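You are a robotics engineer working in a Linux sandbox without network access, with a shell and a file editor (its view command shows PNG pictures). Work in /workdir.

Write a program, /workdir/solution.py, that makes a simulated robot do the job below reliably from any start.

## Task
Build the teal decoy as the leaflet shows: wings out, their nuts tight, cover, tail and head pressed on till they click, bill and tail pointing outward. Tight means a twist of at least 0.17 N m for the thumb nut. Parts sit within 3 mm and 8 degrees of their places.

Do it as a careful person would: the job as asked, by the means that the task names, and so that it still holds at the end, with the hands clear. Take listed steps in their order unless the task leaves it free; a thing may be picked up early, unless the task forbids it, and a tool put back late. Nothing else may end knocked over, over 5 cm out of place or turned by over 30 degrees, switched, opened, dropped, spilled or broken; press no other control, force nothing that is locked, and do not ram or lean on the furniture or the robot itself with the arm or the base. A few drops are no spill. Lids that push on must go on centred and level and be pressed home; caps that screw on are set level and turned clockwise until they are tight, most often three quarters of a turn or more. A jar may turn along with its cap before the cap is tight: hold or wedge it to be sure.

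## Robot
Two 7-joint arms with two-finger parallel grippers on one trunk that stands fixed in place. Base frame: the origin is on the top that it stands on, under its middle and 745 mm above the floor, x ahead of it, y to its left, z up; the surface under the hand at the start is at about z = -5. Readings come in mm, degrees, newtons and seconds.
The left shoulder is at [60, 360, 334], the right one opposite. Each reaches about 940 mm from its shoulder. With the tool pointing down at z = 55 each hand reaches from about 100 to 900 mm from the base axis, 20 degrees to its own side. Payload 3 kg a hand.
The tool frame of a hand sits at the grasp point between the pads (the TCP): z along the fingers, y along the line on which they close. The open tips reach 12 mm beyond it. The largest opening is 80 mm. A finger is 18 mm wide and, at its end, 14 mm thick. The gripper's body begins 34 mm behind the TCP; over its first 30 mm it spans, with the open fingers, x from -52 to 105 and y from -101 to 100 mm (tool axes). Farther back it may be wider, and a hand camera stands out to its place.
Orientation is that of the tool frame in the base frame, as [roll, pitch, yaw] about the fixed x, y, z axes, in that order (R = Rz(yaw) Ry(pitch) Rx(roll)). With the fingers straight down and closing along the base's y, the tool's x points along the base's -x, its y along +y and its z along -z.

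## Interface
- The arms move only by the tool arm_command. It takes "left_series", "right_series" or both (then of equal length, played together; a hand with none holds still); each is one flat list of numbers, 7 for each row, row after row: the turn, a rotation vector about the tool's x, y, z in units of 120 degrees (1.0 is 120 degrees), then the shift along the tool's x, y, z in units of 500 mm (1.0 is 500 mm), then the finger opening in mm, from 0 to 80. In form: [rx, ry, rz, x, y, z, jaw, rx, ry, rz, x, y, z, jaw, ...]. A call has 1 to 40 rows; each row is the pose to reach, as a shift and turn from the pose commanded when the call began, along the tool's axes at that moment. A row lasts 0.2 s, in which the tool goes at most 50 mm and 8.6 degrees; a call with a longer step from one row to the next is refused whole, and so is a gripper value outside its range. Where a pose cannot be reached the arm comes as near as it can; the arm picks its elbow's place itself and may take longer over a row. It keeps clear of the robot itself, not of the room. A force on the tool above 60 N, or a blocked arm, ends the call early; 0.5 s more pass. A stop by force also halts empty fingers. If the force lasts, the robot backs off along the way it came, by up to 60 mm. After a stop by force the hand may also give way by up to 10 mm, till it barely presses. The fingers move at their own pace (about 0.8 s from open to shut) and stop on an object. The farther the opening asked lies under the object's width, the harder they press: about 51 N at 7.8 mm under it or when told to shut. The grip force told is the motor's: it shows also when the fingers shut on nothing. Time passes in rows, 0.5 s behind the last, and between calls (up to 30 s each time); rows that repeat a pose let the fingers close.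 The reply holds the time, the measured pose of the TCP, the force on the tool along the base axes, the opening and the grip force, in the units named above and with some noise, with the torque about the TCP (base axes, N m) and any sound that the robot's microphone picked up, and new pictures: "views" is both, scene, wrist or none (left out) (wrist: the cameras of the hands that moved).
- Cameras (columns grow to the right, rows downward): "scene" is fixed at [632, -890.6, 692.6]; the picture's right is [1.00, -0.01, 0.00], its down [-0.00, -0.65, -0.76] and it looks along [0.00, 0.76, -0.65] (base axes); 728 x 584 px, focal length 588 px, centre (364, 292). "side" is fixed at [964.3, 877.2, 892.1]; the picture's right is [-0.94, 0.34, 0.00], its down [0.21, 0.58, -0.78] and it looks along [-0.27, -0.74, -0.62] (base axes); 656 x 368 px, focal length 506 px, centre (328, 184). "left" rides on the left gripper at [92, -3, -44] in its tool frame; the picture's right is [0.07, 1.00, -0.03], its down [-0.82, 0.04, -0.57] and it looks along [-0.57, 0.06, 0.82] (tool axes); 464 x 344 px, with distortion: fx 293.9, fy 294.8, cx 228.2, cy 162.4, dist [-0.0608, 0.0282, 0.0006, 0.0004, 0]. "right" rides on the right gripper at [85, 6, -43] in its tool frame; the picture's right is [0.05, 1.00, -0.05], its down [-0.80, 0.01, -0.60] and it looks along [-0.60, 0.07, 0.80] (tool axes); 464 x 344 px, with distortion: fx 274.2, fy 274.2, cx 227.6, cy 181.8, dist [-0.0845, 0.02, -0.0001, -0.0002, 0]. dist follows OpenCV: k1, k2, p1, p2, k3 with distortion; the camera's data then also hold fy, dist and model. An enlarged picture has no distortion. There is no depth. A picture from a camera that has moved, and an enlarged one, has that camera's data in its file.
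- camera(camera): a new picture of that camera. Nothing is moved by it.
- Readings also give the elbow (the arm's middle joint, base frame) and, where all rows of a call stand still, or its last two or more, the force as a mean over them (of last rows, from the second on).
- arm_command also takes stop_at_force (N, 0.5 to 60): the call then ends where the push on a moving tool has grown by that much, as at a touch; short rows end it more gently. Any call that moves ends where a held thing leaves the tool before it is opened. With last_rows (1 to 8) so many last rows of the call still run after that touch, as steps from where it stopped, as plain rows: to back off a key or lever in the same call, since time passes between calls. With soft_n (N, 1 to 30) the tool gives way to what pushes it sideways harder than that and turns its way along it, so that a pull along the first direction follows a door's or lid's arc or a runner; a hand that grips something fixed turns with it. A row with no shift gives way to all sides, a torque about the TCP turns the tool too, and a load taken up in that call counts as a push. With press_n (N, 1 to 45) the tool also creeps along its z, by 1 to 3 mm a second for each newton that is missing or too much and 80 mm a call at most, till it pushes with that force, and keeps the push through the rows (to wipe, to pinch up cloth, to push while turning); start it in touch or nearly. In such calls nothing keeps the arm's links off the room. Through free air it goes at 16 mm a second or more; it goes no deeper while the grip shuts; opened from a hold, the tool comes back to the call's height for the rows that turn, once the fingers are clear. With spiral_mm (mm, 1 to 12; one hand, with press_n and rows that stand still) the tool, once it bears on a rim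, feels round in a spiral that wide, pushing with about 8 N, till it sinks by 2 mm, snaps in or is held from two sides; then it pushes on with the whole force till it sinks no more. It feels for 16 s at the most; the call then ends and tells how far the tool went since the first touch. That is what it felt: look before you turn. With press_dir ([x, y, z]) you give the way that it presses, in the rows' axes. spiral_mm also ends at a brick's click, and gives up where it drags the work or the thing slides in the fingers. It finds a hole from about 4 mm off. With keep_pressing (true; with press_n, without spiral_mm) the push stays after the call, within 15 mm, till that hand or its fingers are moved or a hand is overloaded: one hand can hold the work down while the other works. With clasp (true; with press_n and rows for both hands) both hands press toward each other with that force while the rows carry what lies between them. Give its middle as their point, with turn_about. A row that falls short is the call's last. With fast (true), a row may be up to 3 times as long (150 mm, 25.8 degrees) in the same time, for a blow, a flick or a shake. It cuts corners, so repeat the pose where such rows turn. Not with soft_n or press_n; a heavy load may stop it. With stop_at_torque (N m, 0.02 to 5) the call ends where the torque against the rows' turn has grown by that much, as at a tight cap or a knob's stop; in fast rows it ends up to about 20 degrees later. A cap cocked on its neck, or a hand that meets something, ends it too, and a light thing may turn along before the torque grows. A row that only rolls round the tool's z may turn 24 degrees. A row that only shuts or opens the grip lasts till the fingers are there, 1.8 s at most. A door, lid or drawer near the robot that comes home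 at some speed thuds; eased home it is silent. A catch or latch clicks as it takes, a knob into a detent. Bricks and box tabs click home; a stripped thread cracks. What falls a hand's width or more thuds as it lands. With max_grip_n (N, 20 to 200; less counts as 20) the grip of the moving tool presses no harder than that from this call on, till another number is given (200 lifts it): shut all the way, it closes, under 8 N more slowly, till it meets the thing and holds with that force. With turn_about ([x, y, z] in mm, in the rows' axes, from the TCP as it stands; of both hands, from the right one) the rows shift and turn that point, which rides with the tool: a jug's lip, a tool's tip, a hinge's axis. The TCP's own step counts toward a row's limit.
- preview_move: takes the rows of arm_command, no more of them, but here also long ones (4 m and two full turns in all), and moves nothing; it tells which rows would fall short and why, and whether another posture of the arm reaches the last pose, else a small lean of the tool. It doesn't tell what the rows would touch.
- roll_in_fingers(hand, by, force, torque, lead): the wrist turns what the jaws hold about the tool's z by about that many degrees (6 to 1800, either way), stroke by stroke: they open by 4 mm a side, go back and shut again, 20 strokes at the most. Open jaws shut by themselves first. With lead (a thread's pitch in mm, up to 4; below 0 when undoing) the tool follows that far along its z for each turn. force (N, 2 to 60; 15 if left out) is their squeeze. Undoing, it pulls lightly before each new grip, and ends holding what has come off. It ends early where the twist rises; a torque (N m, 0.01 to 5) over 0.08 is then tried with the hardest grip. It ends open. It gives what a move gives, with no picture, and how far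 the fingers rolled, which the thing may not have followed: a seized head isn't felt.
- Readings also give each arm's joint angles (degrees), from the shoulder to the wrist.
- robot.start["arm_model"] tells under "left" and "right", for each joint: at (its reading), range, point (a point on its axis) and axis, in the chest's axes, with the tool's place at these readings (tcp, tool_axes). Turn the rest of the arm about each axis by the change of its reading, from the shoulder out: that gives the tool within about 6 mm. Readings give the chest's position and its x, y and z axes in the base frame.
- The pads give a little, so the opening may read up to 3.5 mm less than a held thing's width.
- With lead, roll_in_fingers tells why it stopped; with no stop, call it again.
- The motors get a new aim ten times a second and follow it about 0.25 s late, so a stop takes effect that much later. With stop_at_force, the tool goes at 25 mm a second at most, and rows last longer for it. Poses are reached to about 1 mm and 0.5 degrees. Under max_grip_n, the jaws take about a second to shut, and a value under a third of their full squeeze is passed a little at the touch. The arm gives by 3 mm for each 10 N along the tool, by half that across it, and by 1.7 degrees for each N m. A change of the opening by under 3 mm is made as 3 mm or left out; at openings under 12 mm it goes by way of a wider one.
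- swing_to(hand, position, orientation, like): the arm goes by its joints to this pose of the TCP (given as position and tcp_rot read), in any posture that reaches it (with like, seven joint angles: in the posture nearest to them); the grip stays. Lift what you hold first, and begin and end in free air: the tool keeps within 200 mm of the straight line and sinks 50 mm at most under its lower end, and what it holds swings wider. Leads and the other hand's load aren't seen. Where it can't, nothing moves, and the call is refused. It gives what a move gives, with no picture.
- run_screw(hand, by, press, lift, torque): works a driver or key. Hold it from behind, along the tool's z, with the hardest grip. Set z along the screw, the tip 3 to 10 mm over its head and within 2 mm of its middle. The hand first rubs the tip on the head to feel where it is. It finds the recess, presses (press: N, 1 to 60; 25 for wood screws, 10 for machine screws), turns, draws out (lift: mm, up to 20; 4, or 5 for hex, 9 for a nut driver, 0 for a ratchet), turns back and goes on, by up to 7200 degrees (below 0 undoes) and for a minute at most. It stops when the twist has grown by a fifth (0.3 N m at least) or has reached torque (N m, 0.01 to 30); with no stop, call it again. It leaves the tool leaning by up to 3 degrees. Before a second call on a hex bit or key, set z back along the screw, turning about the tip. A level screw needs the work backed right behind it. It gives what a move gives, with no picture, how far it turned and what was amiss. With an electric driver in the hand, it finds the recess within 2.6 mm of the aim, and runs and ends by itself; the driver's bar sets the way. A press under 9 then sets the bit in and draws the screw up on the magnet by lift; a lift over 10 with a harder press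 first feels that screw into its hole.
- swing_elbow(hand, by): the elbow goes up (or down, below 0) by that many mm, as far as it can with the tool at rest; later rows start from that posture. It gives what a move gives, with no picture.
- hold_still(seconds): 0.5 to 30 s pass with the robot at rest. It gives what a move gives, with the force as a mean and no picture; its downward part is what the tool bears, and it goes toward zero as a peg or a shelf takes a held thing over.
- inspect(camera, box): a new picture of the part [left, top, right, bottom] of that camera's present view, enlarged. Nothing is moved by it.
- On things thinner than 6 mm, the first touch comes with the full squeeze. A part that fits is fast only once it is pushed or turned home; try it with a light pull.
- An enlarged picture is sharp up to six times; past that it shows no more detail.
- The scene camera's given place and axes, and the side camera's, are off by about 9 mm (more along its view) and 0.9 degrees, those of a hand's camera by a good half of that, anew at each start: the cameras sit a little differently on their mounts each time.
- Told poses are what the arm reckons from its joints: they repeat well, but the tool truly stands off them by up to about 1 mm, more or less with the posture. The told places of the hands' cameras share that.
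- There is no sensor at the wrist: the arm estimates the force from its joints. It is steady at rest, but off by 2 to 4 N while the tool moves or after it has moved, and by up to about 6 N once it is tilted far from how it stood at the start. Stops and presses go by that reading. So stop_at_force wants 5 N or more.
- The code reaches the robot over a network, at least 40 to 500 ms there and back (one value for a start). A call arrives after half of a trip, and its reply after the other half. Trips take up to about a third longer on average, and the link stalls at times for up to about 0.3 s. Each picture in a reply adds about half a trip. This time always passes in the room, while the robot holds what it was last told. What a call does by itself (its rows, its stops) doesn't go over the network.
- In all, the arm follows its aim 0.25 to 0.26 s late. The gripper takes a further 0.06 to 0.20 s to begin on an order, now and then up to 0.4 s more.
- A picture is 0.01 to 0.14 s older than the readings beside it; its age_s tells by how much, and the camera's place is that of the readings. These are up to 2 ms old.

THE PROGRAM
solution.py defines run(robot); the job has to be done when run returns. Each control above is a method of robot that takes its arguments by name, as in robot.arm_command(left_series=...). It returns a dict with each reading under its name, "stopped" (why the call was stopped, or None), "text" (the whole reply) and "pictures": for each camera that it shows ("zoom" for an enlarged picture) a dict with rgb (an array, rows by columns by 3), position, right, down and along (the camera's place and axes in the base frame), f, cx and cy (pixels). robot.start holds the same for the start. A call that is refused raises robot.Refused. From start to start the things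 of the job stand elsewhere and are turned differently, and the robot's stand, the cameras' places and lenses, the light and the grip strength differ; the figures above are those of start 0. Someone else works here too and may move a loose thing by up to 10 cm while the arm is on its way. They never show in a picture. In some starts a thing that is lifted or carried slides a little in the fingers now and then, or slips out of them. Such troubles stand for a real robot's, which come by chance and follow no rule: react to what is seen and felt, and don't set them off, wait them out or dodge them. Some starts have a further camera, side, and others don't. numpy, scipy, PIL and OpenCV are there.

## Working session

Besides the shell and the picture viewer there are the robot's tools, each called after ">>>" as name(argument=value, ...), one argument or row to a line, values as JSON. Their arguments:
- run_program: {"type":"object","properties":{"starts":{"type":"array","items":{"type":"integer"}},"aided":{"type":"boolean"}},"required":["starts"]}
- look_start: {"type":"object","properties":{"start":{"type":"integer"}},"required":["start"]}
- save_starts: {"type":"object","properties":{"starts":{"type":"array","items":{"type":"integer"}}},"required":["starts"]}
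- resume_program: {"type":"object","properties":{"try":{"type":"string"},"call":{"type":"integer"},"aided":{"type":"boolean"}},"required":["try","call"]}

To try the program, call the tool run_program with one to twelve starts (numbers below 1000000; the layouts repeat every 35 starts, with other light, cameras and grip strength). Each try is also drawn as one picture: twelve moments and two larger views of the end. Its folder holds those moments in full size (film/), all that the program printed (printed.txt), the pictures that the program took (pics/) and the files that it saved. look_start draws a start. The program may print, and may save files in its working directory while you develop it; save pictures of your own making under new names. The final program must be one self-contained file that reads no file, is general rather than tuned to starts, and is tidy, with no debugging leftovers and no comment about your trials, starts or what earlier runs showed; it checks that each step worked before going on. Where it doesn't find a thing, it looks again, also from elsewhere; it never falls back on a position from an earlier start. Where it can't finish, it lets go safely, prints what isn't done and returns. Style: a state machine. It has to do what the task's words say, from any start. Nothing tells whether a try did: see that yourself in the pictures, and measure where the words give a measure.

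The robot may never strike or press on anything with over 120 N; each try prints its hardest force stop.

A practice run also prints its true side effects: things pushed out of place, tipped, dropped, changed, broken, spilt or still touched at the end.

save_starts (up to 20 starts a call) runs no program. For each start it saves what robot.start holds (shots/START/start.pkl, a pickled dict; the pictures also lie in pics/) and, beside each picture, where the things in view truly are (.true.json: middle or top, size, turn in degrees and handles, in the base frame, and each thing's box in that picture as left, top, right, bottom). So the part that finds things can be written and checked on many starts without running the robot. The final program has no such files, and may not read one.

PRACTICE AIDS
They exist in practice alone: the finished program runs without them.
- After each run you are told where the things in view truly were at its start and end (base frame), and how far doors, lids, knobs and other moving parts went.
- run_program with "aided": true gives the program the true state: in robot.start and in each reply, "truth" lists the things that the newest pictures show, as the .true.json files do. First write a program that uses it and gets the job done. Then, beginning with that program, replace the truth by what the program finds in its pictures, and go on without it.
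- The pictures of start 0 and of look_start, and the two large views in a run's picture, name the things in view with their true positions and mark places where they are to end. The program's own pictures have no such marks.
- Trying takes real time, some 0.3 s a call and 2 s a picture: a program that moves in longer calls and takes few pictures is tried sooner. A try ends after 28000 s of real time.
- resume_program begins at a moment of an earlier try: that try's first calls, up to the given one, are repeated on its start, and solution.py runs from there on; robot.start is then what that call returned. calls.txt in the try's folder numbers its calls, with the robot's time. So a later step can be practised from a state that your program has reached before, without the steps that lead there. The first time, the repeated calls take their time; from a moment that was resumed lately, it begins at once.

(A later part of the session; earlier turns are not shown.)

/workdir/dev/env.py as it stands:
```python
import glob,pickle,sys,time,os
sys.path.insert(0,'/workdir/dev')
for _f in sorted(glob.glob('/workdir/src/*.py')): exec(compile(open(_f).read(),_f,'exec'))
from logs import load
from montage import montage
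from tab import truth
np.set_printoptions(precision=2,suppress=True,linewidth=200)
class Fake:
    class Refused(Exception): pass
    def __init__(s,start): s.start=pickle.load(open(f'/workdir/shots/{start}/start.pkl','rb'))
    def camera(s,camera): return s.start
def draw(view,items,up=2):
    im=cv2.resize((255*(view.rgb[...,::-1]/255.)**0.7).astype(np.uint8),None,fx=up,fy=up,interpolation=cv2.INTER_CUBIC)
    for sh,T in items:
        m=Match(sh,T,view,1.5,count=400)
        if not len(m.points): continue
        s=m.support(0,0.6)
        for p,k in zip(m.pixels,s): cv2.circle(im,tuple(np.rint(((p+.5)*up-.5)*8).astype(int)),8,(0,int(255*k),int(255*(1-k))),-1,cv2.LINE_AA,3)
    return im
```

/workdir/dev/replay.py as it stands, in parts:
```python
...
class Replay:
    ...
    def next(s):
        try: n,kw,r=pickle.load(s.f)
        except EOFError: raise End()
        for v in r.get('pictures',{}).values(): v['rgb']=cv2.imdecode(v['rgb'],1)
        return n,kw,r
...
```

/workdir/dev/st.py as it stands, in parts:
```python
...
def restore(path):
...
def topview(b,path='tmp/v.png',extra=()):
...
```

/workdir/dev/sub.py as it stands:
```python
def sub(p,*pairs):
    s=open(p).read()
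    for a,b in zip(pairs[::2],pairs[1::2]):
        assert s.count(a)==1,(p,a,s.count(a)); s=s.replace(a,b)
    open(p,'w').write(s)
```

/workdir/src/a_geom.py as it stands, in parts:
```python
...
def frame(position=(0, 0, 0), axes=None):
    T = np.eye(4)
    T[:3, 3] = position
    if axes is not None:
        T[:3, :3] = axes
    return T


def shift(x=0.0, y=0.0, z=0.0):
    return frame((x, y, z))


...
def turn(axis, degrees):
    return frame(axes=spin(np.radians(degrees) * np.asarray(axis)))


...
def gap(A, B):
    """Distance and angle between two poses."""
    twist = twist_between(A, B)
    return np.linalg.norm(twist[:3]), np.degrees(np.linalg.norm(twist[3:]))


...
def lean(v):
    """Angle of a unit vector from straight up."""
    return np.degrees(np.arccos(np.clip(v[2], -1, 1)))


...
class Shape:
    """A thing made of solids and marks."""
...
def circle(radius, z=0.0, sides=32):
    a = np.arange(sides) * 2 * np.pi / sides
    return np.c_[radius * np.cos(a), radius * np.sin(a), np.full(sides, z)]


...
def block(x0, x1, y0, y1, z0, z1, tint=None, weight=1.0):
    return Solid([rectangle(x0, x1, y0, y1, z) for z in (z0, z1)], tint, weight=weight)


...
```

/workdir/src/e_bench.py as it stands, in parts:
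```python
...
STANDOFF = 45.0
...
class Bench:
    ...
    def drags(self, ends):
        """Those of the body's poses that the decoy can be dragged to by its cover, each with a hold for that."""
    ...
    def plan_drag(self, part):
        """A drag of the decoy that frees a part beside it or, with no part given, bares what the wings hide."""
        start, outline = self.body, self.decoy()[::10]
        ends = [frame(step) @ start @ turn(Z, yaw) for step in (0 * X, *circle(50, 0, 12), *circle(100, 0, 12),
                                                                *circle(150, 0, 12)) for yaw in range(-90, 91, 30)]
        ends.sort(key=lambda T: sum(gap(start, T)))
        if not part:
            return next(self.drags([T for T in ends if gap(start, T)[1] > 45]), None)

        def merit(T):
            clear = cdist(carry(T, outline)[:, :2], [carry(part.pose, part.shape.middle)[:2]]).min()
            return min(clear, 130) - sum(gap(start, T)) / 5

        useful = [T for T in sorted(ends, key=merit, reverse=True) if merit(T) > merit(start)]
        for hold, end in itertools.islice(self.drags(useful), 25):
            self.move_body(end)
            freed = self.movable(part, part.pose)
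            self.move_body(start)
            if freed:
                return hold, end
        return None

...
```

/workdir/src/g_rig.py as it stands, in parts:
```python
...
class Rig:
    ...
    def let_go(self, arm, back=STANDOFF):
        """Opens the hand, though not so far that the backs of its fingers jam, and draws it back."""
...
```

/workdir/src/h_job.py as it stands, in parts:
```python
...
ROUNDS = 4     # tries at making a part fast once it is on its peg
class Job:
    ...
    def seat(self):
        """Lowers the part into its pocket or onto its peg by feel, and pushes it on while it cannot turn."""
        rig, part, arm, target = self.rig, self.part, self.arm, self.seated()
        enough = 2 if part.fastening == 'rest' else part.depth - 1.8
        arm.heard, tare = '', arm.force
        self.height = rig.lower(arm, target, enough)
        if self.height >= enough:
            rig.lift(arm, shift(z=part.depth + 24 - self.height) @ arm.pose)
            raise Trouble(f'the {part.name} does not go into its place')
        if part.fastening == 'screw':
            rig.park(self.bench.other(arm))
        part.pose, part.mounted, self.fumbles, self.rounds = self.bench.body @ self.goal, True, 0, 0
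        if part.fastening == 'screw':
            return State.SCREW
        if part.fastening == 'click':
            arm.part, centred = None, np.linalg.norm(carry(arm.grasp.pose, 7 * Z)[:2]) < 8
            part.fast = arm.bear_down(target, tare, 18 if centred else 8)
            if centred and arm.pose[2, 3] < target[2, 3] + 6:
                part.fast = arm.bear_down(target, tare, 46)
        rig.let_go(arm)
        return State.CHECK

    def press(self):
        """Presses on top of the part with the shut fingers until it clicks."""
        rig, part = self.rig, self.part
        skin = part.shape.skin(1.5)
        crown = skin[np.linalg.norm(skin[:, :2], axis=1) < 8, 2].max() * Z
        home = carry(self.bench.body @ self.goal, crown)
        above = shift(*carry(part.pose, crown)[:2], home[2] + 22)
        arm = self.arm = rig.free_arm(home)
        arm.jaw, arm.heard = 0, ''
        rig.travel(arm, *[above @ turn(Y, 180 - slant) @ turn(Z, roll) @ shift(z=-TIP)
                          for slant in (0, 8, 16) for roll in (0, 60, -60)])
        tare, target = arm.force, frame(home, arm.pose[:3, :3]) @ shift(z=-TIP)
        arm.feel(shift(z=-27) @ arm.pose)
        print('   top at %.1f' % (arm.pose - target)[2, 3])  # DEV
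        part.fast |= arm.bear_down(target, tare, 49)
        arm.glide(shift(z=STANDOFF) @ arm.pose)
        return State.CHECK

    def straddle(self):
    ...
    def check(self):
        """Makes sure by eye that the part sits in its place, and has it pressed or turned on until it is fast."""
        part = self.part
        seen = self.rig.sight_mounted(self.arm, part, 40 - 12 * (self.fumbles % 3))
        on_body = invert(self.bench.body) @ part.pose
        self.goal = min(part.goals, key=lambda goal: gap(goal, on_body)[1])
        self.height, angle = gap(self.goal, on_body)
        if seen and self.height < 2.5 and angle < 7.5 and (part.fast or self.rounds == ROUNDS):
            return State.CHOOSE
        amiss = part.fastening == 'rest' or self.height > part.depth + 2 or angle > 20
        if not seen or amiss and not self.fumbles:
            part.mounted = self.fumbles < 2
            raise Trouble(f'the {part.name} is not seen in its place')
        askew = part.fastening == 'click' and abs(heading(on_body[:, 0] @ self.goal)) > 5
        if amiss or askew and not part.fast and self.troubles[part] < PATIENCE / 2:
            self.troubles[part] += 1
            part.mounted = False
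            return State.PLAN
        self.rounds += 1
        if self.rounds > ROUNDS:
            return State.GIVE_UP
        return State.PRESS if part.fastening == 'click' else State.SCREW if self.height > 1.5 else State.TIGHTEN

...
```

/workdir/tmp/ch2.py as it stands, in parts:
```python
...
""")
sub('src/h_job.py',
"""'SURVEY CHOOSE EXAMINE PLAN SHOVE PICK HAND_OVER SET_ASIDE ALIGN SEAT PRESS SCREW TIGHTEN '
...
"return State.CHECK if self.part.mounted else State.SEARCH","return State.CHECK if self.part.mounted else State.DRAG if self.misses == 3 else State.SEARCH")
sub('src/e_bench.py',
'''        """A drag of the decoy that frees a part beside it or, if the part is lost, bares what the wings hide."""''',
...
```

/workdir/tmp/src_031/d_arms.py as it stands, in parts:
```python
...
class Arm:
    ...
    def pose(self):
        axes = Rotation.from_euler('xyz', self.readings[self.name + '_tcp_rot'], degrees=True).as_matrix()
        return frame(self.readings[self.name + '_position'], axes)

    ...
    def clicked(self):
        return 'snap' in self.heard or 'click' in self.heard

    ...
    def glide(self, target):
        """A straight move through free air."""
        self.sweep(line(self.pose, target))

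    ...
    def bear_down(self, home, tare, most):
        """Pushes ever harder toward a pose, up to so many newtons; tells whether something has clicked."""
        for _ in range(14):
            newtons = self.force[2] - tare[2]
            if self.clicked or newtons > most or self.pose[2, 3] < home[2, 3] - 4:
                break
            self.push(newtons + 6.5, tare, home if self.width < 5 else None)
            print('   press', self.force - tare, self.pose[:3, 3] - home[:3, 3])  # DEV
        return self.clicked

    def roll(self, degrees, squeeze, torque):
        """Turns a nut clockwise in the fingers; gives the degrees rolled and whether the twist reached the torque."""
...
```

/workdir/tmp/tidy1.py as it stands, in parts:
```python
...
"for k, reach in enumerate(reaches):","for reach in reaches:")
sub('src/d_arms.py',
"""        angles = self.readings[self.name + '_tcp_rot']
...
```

```bash
cd /workdir && awk '/^ALIGN head/{p=1} p' runs/032_start225/out.txt | grep -v "body merit\|   found" | cut -c1-200 | head -50
```

```text
ALIGN head  #890 t=2482
   held merit - 0.69 [ 0.17 -1.29 -0.06  2.39 -0.19 -0.18]
SEAT head  #895 t=2494
      [896 arm_command] stopped in row 18 (left hand): the force on the tool changed by as much as was asked; the commanded pose now lies on the row's line, as far along as the tool got
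   short 7.7 [ 0.  -1.3  1.7] [0.51 0.73 7.7 ]
   press [-0.2  1.3  5.3] [0.61 0.53 7.5 ]
   press [-1.9  1.2  8.4] [0.51 0.23 7.4 ]
   press [-0.3  0.2 10.2] [0.41 0.33 7.  ]
   press [-2.   1.3 13.3] [0.61 0.13 6.3 ]
   press [-2.8  1.6 15.7] [0.41 0.53 5.2 ]
   press [-1.   0.9 18. ] [0.51 0.43 4.8 ]
   press [-2.4  1.8 21.4] [0.91 0.03 4.3 ]
   press [-0.8  1.7 24.1] [ 1.11 -0.17  4.  ]
   press [-1.7  0.5 26.7] [ 1.51 -0.17  3.7 ]
   press [-0.6  0.3 29.5] [ 1.91 -0.47  3.3 ]
   press [ 0.8 -0.1 31.7] [ 2.41 -0.97  2.9 ]
   press [ 0.1  0.6 34.2] [ 3.41 -1.37  2.2 ]
   press [ 0.7  0.7 35.9] [ 3.71 -1.57  2.  ]
   press [-1.4 -0.3 36.5] [ 3.11 -1.67 -0.7 ]
   press [-3.1  1.  40.2] [ 3.11 -1.67 -0.7 ]
   press [-3.1  1.6 44.6] [ 3.01 -1.57 -0.8 ]
   press [-3.2  1.5 46.6] [ 2.51 -1.27 -1.2 ]
      [914 arm_command] heard: snap
CHECK head  #915 t=2519
   check 0.63 [ 0.41  0.26  0.68 -0.1  -3.7  -0.03]
PRESS head  #920 t=2533
      [923 arm_command] stopped in row 14 (right hand): the force on the tool changed by as much as was asked; the commanded pose now lies on the row's line, as far along as the tool got
   top at 1.2
   press [ 2.1 -1.9  7.3] [ 2.33 -0.98  1.11]
   press [ 3.7 -0.5 10.1] [ 0.43 -0.18  1.21]
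   press [ 0.2 -1.9 13. ] [1.33 0.62 0.91]
   press [ 1.4 -0.9 16.2] [1.03 0.52 0.81]
   press [ 0.9 -0.4 19.3] [ 0.83 -0.08  0.81]
   press [ 0.8 -1.5 23.7] [ 0.83 -0.28  0.61]
   press [ 2.  -1.7 26.2] [0.13 0.42 0.51]
   press [ 0.1 -1.6 30. ] [0.03 0.32 0.51]
   press [-3.7 -2.  34.2] [0.03 0.32 0.41]
   press [-2.4 -1.3 37. ] [-0.17  0.12  0.41]
   press [-4.  -1.8 40.8] [-0.27  0.22  0.31]
   press [-5.1 -1.5 46.1] [-0.37  0.12  0.21]
   press [-6.  -2.2 50.1] [-0.87  0.32 -0.19]
CHECK head  #937 t=2563
   check 0.64 [ 0.18  0.47 -0.36  0.07 -0.16 -0.25]
PRESS head  #941 t=2572
      [945 arm_command] stopped in row 14 (right hand): the force on the tool changed by as much as was asked; the commanded pose now lies on the row's line, as far along as the tool got
   top at 0.2
   press [3.  0.4 3.4] [ 0.51 -0.41  0.17]
   press [ 1.2 -0.2  9.2] [ 0.81  0.09 -0.03]
   press [-0.1 -0.7 13. ] [ 0.81  0.09 -0.03]
   press [ 2.6  0.5 15.7] [ 0.71  0.09 -0.03]
```

```bash
cd /workdir && awk '/^SET_ASIDE head  #202/{p=1} /^SEAT right nut/{p=0} p' runs/032_start225/out.txt | grep -v "body merit\|^CHOOSE\|^SEARCH\|^RECOVER\|found tail\|found head\|found.*wing" | cut -c1-170 | head -90
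```

```text
SET_ASIDE head  #202 t=526
Trouble: the left arm finds no way
   body anew [0.54 0.36 0.55 0.36 0.55 0.34 0.36 0.55] [ 0.46  0.26  0.34 -0.05 -0.04 -0.03]
PLAN head  #209 t=548
   plan True [('left', 0, 0, None), ('left', 2.9, 3.9, 41)]
SET_ASIDE head  #209 t=548
      [214 arm_command] stopped in row 16 (left hand): the force on the tool changed by as much as was asked; the commanded pose now lies on the row's line, as far along 
EXAMINE right wing  #216 t=574
   examined 0.79 [ 495.73 -219.56   17.76] 0.6
PLAN right wing  #222 t=591
   plan False [('right', 0.9, 5.2, 1), ('right', 1.1, 3.2, 0)]
PICK right wing  #222 t=591
   last look 0.80 [-0.04 -0.33 -0.11 -0.01  0.01  0.1 ]
   took 24.9 25.7 [-0.4  0.4 -1.5] [0.18 0.17]
   lifted [ 1.  -1.4  0.8]
ALIGN right wing  #229 t=608
   held merit - 0.70 [ 0.11  0.09 -0.36  0.07 -0.14  0.06]
SEAT right wing  #234 t=620
      [235 arm_command] stopped in row 21 (right hand): the force on the tool changed by as much as was asked; the commanded pose now lies on the row's line, as far along
   short -0.2 [1.4 0.1 1.1] [ 0.    0.58 -0.22]
CHECK right wing  #237 t=628
   check 0.74 [ 0.16 -0.35  0.25 -3.51 -0.31 -0.14]
EXAMINE left wing  #242 t=643
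   examined 0.77 [ 561.61 -125.75   17.79] 0.3
PLAN left wing  #246 t=653
   plan False [('right', 1.7, 2.0, 5), ('right', 1.4, 2.8, 5)]
PICK left wing  #246 t=653
   last look 0.71 [-0.08  0.24 -0.17  0.09  0.14 -0.05]
   took 24.9 25.7 [0.8 0.9 1.2] [0.55 0.1 ]
   lifted [-0.4  0.1 -2.9]
ALIGN left wing  #252 t=668
Trouble: the right arm finds no way out
   body anew [0.49 0.35 0.5  0.35 0.36 0.5  0.5  0.34] [-0.24  0.54 -0.46  0.    0.01  0.1 ]
PLAN left wing  #265 t=705
   plan False [('right', 0, 0, None), ('right', 1.4, 2.9, 5)]
ALIGN left wing  #265 t=705
   held merit - 0.76 [ 0.25 -0.23  0.29 -0.07  4.11 -0.6 ]
SEAT left wing  #273 t=729
      [274 arm_command] stopped in row 21 (right hand): the force on the tool changed by as much as was asked; the commanded pose now lies on the row's line, as far along
   short -0.5 [ 0.8  0.1 -0.6] [ 0.07  0.43 -0.49]
CHECK left wing  #276 t=736
   check 0.73 [ 0.1   0.39  0.46  3.57 -0.19  0.15]
EXAMINE right nut  #281 t=748
   examined 0.81 [ 680.33 -189.74   17.58] 0.2
PLAN right nut  #285 t=758
   plan False [('right', 0.6, 8.7, 0), ('right', 0.8, 5.4, 0)]
PICK right nut  #285 t=758
   last look 0.02 [-0.07  0.01  0.   -0.   -0.    0.  ]
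Trouble: the right nut is not where it was
   body anew [0.46 0.33 0.48 0.34 0.48 0.34 0.47 0.33] [ 0.04  0.4  -0.26  0.01 -0.01  0.04]
   found left nut 0.70 [ 600.22 -176.75   17.39] 3
   found right nut 0.35 [464.16 224.35   1.12] 89
EXAMINE right nut  #328 t=825
   doubtful 0.30 [468.35 226.07   0.68] 84.0
   examined 0.32 [468.92 226.39   0.89] 77.8
Trouble: the right nut is not where it was
   body anew [0.49 0.34 0.49 0.34 0.48 0.34 0.34 0.49] [0.06 0.18 0.15 0.   0.   0.  ]
   found left nut 0.70 [ 600.48 -176.73   17.45] 3
   found right nut 0.26 [ 409.41 -214.11   16.66] 76
EXAMINE right nut  #378 t=955
   doubtful 0.20 [ 412.2  -215.56   19.73] 74.1
   examined 0.30 [ 409.11 -209.63   11.17] 77.0
Trouble: the right nut is not where it was
   body anew [0.48 0.34 0.48 0.33 0.48 0.33 0.48 0.34] [ 0.08 -0.09  0.09  0.    0.   -0.  ]
   found left nut 0.67 [ 600.54 -177.09   17.2 ] 3
   found right nut 0.43 [ 478.11 -225.7    21.31] 89
EXAMINE right nut  #446 t=1085
   doubtful 0.25 [ 476.64 -233.94   27.4 ] 85.7
   examined 0.27 [ 469.46 -245.57    9.95] 102.2
Trouble: the right nut is not where it was
   body anew [0.48 0.33 0.48 0.33 0.48 0.33 0.33 0.48] [-0.01  0.02  0.01 -0.   -0.    0.03]
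DRAG right nut  #460 t=1171
   drag right [ 43.3   25.     0.     0.01  -0.   -59.69] 2.4426422553506617
   took 47.3 48.0 [2.  1.2 1.4] [0.78 0.18]
   body anew [0.47 0.34 0.47 0.34 0.35 0.47 0.48 0.32] [-0.2   0.05 -0.19 -0.    0.   -0.15]
   found left nut 0.69 [ 600.52 -176.69   17.32] 3
   found right nut 0.66 [659.86 170.74   4.88] 2
EXAMINE right nut  #530 t=1275
   examined 0.76 [660.21 170.68   4.98] 0.3
PLAN right nut  #534 t=1297
DRAG right nut  #534 t=1297
   drag right [-150.      0.      0.      0.      0.     59.69] 2.442642255350731
   took 47.3 48.0 [ 0.2 -1.3  0.3] [0.13 0.33]
   body anew [0.47 0.32 0.47 0.33 0.47 0.32 0.33 0.47] [ 0.38  0.28  0.03 -0.   -0.    0.19]
   found left nut 0.70 [ 600.51 -176.88   17.12] 3
   found right nut 0.66 [660.14 170.82   4.69] 2
EXAMINE right nut  #583 t=1397
   examined 0.76 [660.13 170.59   4.64] 0.3
PLAN right nut  #587 t=1417
   plan False [('left', 0.7, 6.2, 0), ('left', 0.8, 5.2, 0)]
```

```bash
cd /workdir && awk '/#367/{p=1} /^ALIGN tail/{p=0} p' runs/032_start227/out.txt | cut -c1-170 | head -40; ls runs/032_start227/*.pkl; python3 - <<'E'
import sys; sys.path.insert(0,'/workdir/dev')
from st import *
import re
S=sorted(glob.glob('runs/032_start227/state_*.pkl'),key=lambda s:int(re.findall(r'\d+',s)[-1]))
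s=next(s for s in S if int(re.findall(r'\d+',s)[-1])>380)
job,b,L=restore(s); topview(b,extra=[(Shape([block(-100,100,-140,140,0,1)]),shift(584,-252)@turn(Z,78))])
E
```

```text
CHOOSE left nut  #367 t=1265
Trouble: TEST lost
RECOVER tail  #367 t=1265
   body anew [0.51 0.3  0.51 0.3  0.51 0.3  0.3  0.51] [ 0.16  0.58 -0.64  0.04  0.08  0.02]
SEARCH tail  #375 t=1293
   found head 0.00 [ 771.68 -615.24   42.48] 1
   found tail 0.35 [562.35 141.43  13.64] 0
CHOOSE tail  #409 t=1332
EXAMINE tail  #409 t=1332
   doubtful 0.41 [563.41 141.24  13.66] 0.3
   examined 0.67 [580.45 134.53  13.72] 0.3
PLAN tail  #415 t=1358
DRAG tail  #415 t=1358
   drag right [  0.   -50.     0.     0.    -0.   -29.85] 3.6413406977435256
   took 51.0 51.5 [ 0.2  1.8 -1.6] [0.85 0.37]
RECOVER tail  #424 t=1389
   body anew [0.57 0.27 0.57 0.27 0.57 0.27 0.57 0.27] [-0.59  0.32  0.22  0.    0.01  0.05]
SEARCH tail  #432 t=1416
   found head 0.00 [ 590.69 -605.58   15.39] 90
   found tail 0.64 [580.49 134.13  13.82] 1
CHOOSE tail  #465 t=1449
EXAMINE tail  #465 t=1449
   examined 0.63 [580.08 135.19  13.12] 0.4
PLAN tail  #469 t=1467
   plan False [('left', 1.0, 4.2, 0), ('left', 1.0, 4.3, 0)]
PICK tail  #469 t=1467
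   last look 0.68 [-0.54  0.06 -0.24  0.01  0.    0.13]
   took 31.1 31.6 [ 0.2 -1.4  0.6] [0.32 0.34]
   lifted [-0.1 -0.3  0.3]
runs/032_start227/log.pkl
runs/032_start227/state_115.pkl
runs/032_start227/state_146.pkl
runs/032_start227/state_181.pkl
runs/032_start227/state_197.pkl
runs/032_start227/state_213.pkl
runs/032_start227/state_237.pkl
runs/032_start227/state_263.pkl
runs/032_start227/state_310.pkl
runs/032_start227/state_367.pkl
runs/032_start227/state_409.pkl
runs/032_start227/state_465.pkl
runs/032_start227/state_499.pkl
runs/032_start227/state_542.pkl
runs/032_start227/state_584.pkl
runs/032_start227/state_646.pkl
runs/032_start227/state_67.pkl
runs/032_start227/state_727.pkl
runs/032_start227/state_783.pkl
runs/032_start227/state_826.pkl
runs/032_start227/state_91.pkl
```

View /workdir/tmp/v.png

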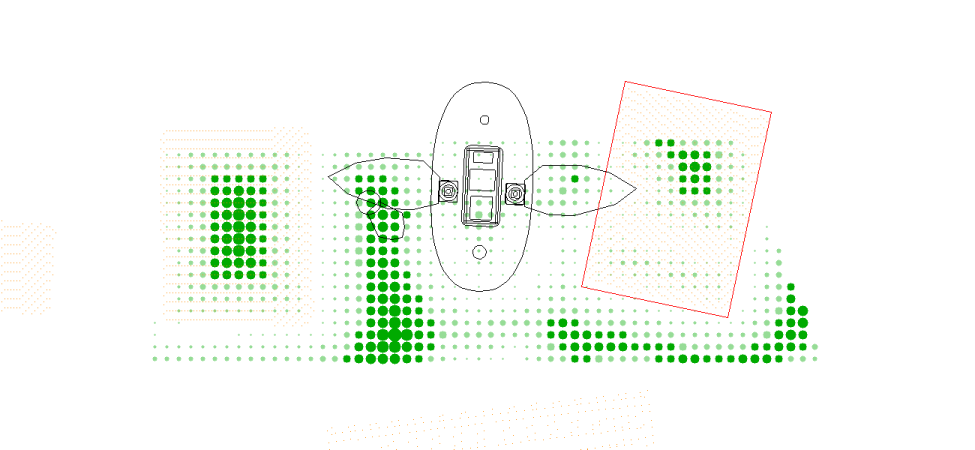

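```bash
cd /workdir && cat > tmp/ch3.py <<'E'
import sys; sys.path.insert(0,'dev')
from sub import sub
sub('src/e_bench.py',
"""        ends = [frame(step) @ start @ turn(Z, yaw) for step in (0 * X, *circle(50, 0, 12), *circle(100, 0, 12),
                                                                *circle(150, 0, 12)) for yaw in range(-90, 91, 30)]
        ends.sort(key=lambda T: sum(gap(start, T)))
        if not part:
            return next(self.drags([T for T in ends if gap(start, T)[1] > 45]), None)
""",
"""        steps = [0 * X] + [step for radius in (50, 100, 150) for step in circle(radius, sides=12)]
        if not part:
            turned = [frame(step) @ start @ turn(Z, yaw) for step in steps for yaw in (45, -45)]
            return next(self.drags([start @ shift(90), start @ shift(-90), *turned]), None)
""",
"""        useful = [T for T in sorted(ends""",
"""        ends = [frame(step) @ start @ turn(Z, yaw) for step in steps for yaw in range(-90, 91, 30)]
        useful = [T for T in sorted(ends""")
sub('src/h_job.py',
"""            part.fast = arm.bear_down(target, tare, 18 if centred else 8)
            if centred and arm.pose[2, 3] < target[2, 3] + 6:
                part.fast = arm.bear_down(target, tare, 46)
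        rig.let_go(arm)
""",
"""            arm.bear_down(target, tare, 18 if centred else 8)
            if centred and arm.pose[2, 3] < target[2, 3] + 6:
                arm.bear_down(target, tare, 46)
        rig.let_go(arm)
        part.fast = part.fastening == 'rest' or arm.clicked
""",
"""        part.fast |= arm.bear_down(target, tare, 49)
        arm.glide(shift(z=STANDOFF) @ arm.pose)
""",
"""        arm.bear_down(target, tare, 49)
        arm.glide(shift(z=STANDOFF) @ arm.pose)
        part.fast |= arm.clicked
""",
"""        if seen and self.height < 2.5 and angle < 7.5 and (part.fast or self.rounds == ROUNDS):
""",
"""        cocked = part.fastening == 'click' and not self.rounds and lean(on_body[:3, 2]) > 2
        if seen and self.height < 2.5 and angle < 7.5 and not cocked and (part.fast or self.rounds == ROUNDS):
""")
sub('src/d_arms.py',
'''up to so many newtons; tells whether something has clicked."""''','''till something clicks or up to so many newtons."""''',
"""  # DEV
        return self.clicked
""","""  # DEV
""")
E
python3 tmp/ch3.py && grep -h "heard" runs/02[4-9]*/out.txt runs/03[12]*/out.txt | sed 's/.*heard: //' | cut -c1-30 | sort | uniq -c; grep -h -B3 "heard: snap" runs/02[4-9]*/out.txt runs/03[12]*/out.txt | grep -c press;  python3 - <<'E'
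import glob,re,collections
C=collections.Counter()
for f in sorted(glob.glob('runs/02[4-9]*/out.txt')+glob.glob('runs/03[12]*/out.txt')):
    st='';c=collections.Counter()
    for l in open(f):
        if l[:2].isupper(): st=' '.join(l.split('#')[0].split())
        if 'heard' in l and ('snap' in l or 'click' in l): C[st]+=1; c[st.split()[-1]]+=1
    if sorted(c.values())!=[1,1,1]: print(f,c)
print(C)
E
```

```text
      2 pop
    125 snap
      1 snap | stopped in row 14 (left
      4 snap | stopped in row 17 (left
      8 snap | stopped in row 18 (left
     12 snap | stopped in row 21 (left
      2 snap | stopped in row 21 (righ
      2 snap | stopped in row 22 (righ
      1 snap | stopped in row 4 (left 
      1 snap | stopped in row 5 (left 
      3 snap | stops so far: 1, the ha
      1 thud | stopped in row 13 (left
      1 thud | stopped in row 13 (righ
      1 thud | stopped in row 21 (left
      1 thud | stopped in row 28 (righ
      1 thud | stopped in row 33 (left
      1 thud | stopped in row 4 (left 
      1 thud | stopped in row 5 (right
      1 thud | stopped in row 8 (left 
      1 thud, thud, thud
347
runs/025_start45/out.txt Counter({'cover': 1, 'tail': 1})
runs/026_start54/out.txt Counter()
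runs/026_start95/out.txt Counter()
runs/027_start130/out.txt Counter()
runs/027_start89/out.txt Counter({'cover': 1})
runs/031_start219/out.txt Counter({'cover': 1, 'tail': 1})
runs/032_start229/out.txt Counter({'cover': 1, 'nut': 1, 'tail': 1, 'head': 1})
Counter({'SEAT head': 44, 'SEAT tail': 41, 'PRESS cover': 36, 'SEAT cover': 18, 'PRESS tail': 12, 'PRESS head': 7, 'DRAG left nut': 1})
```

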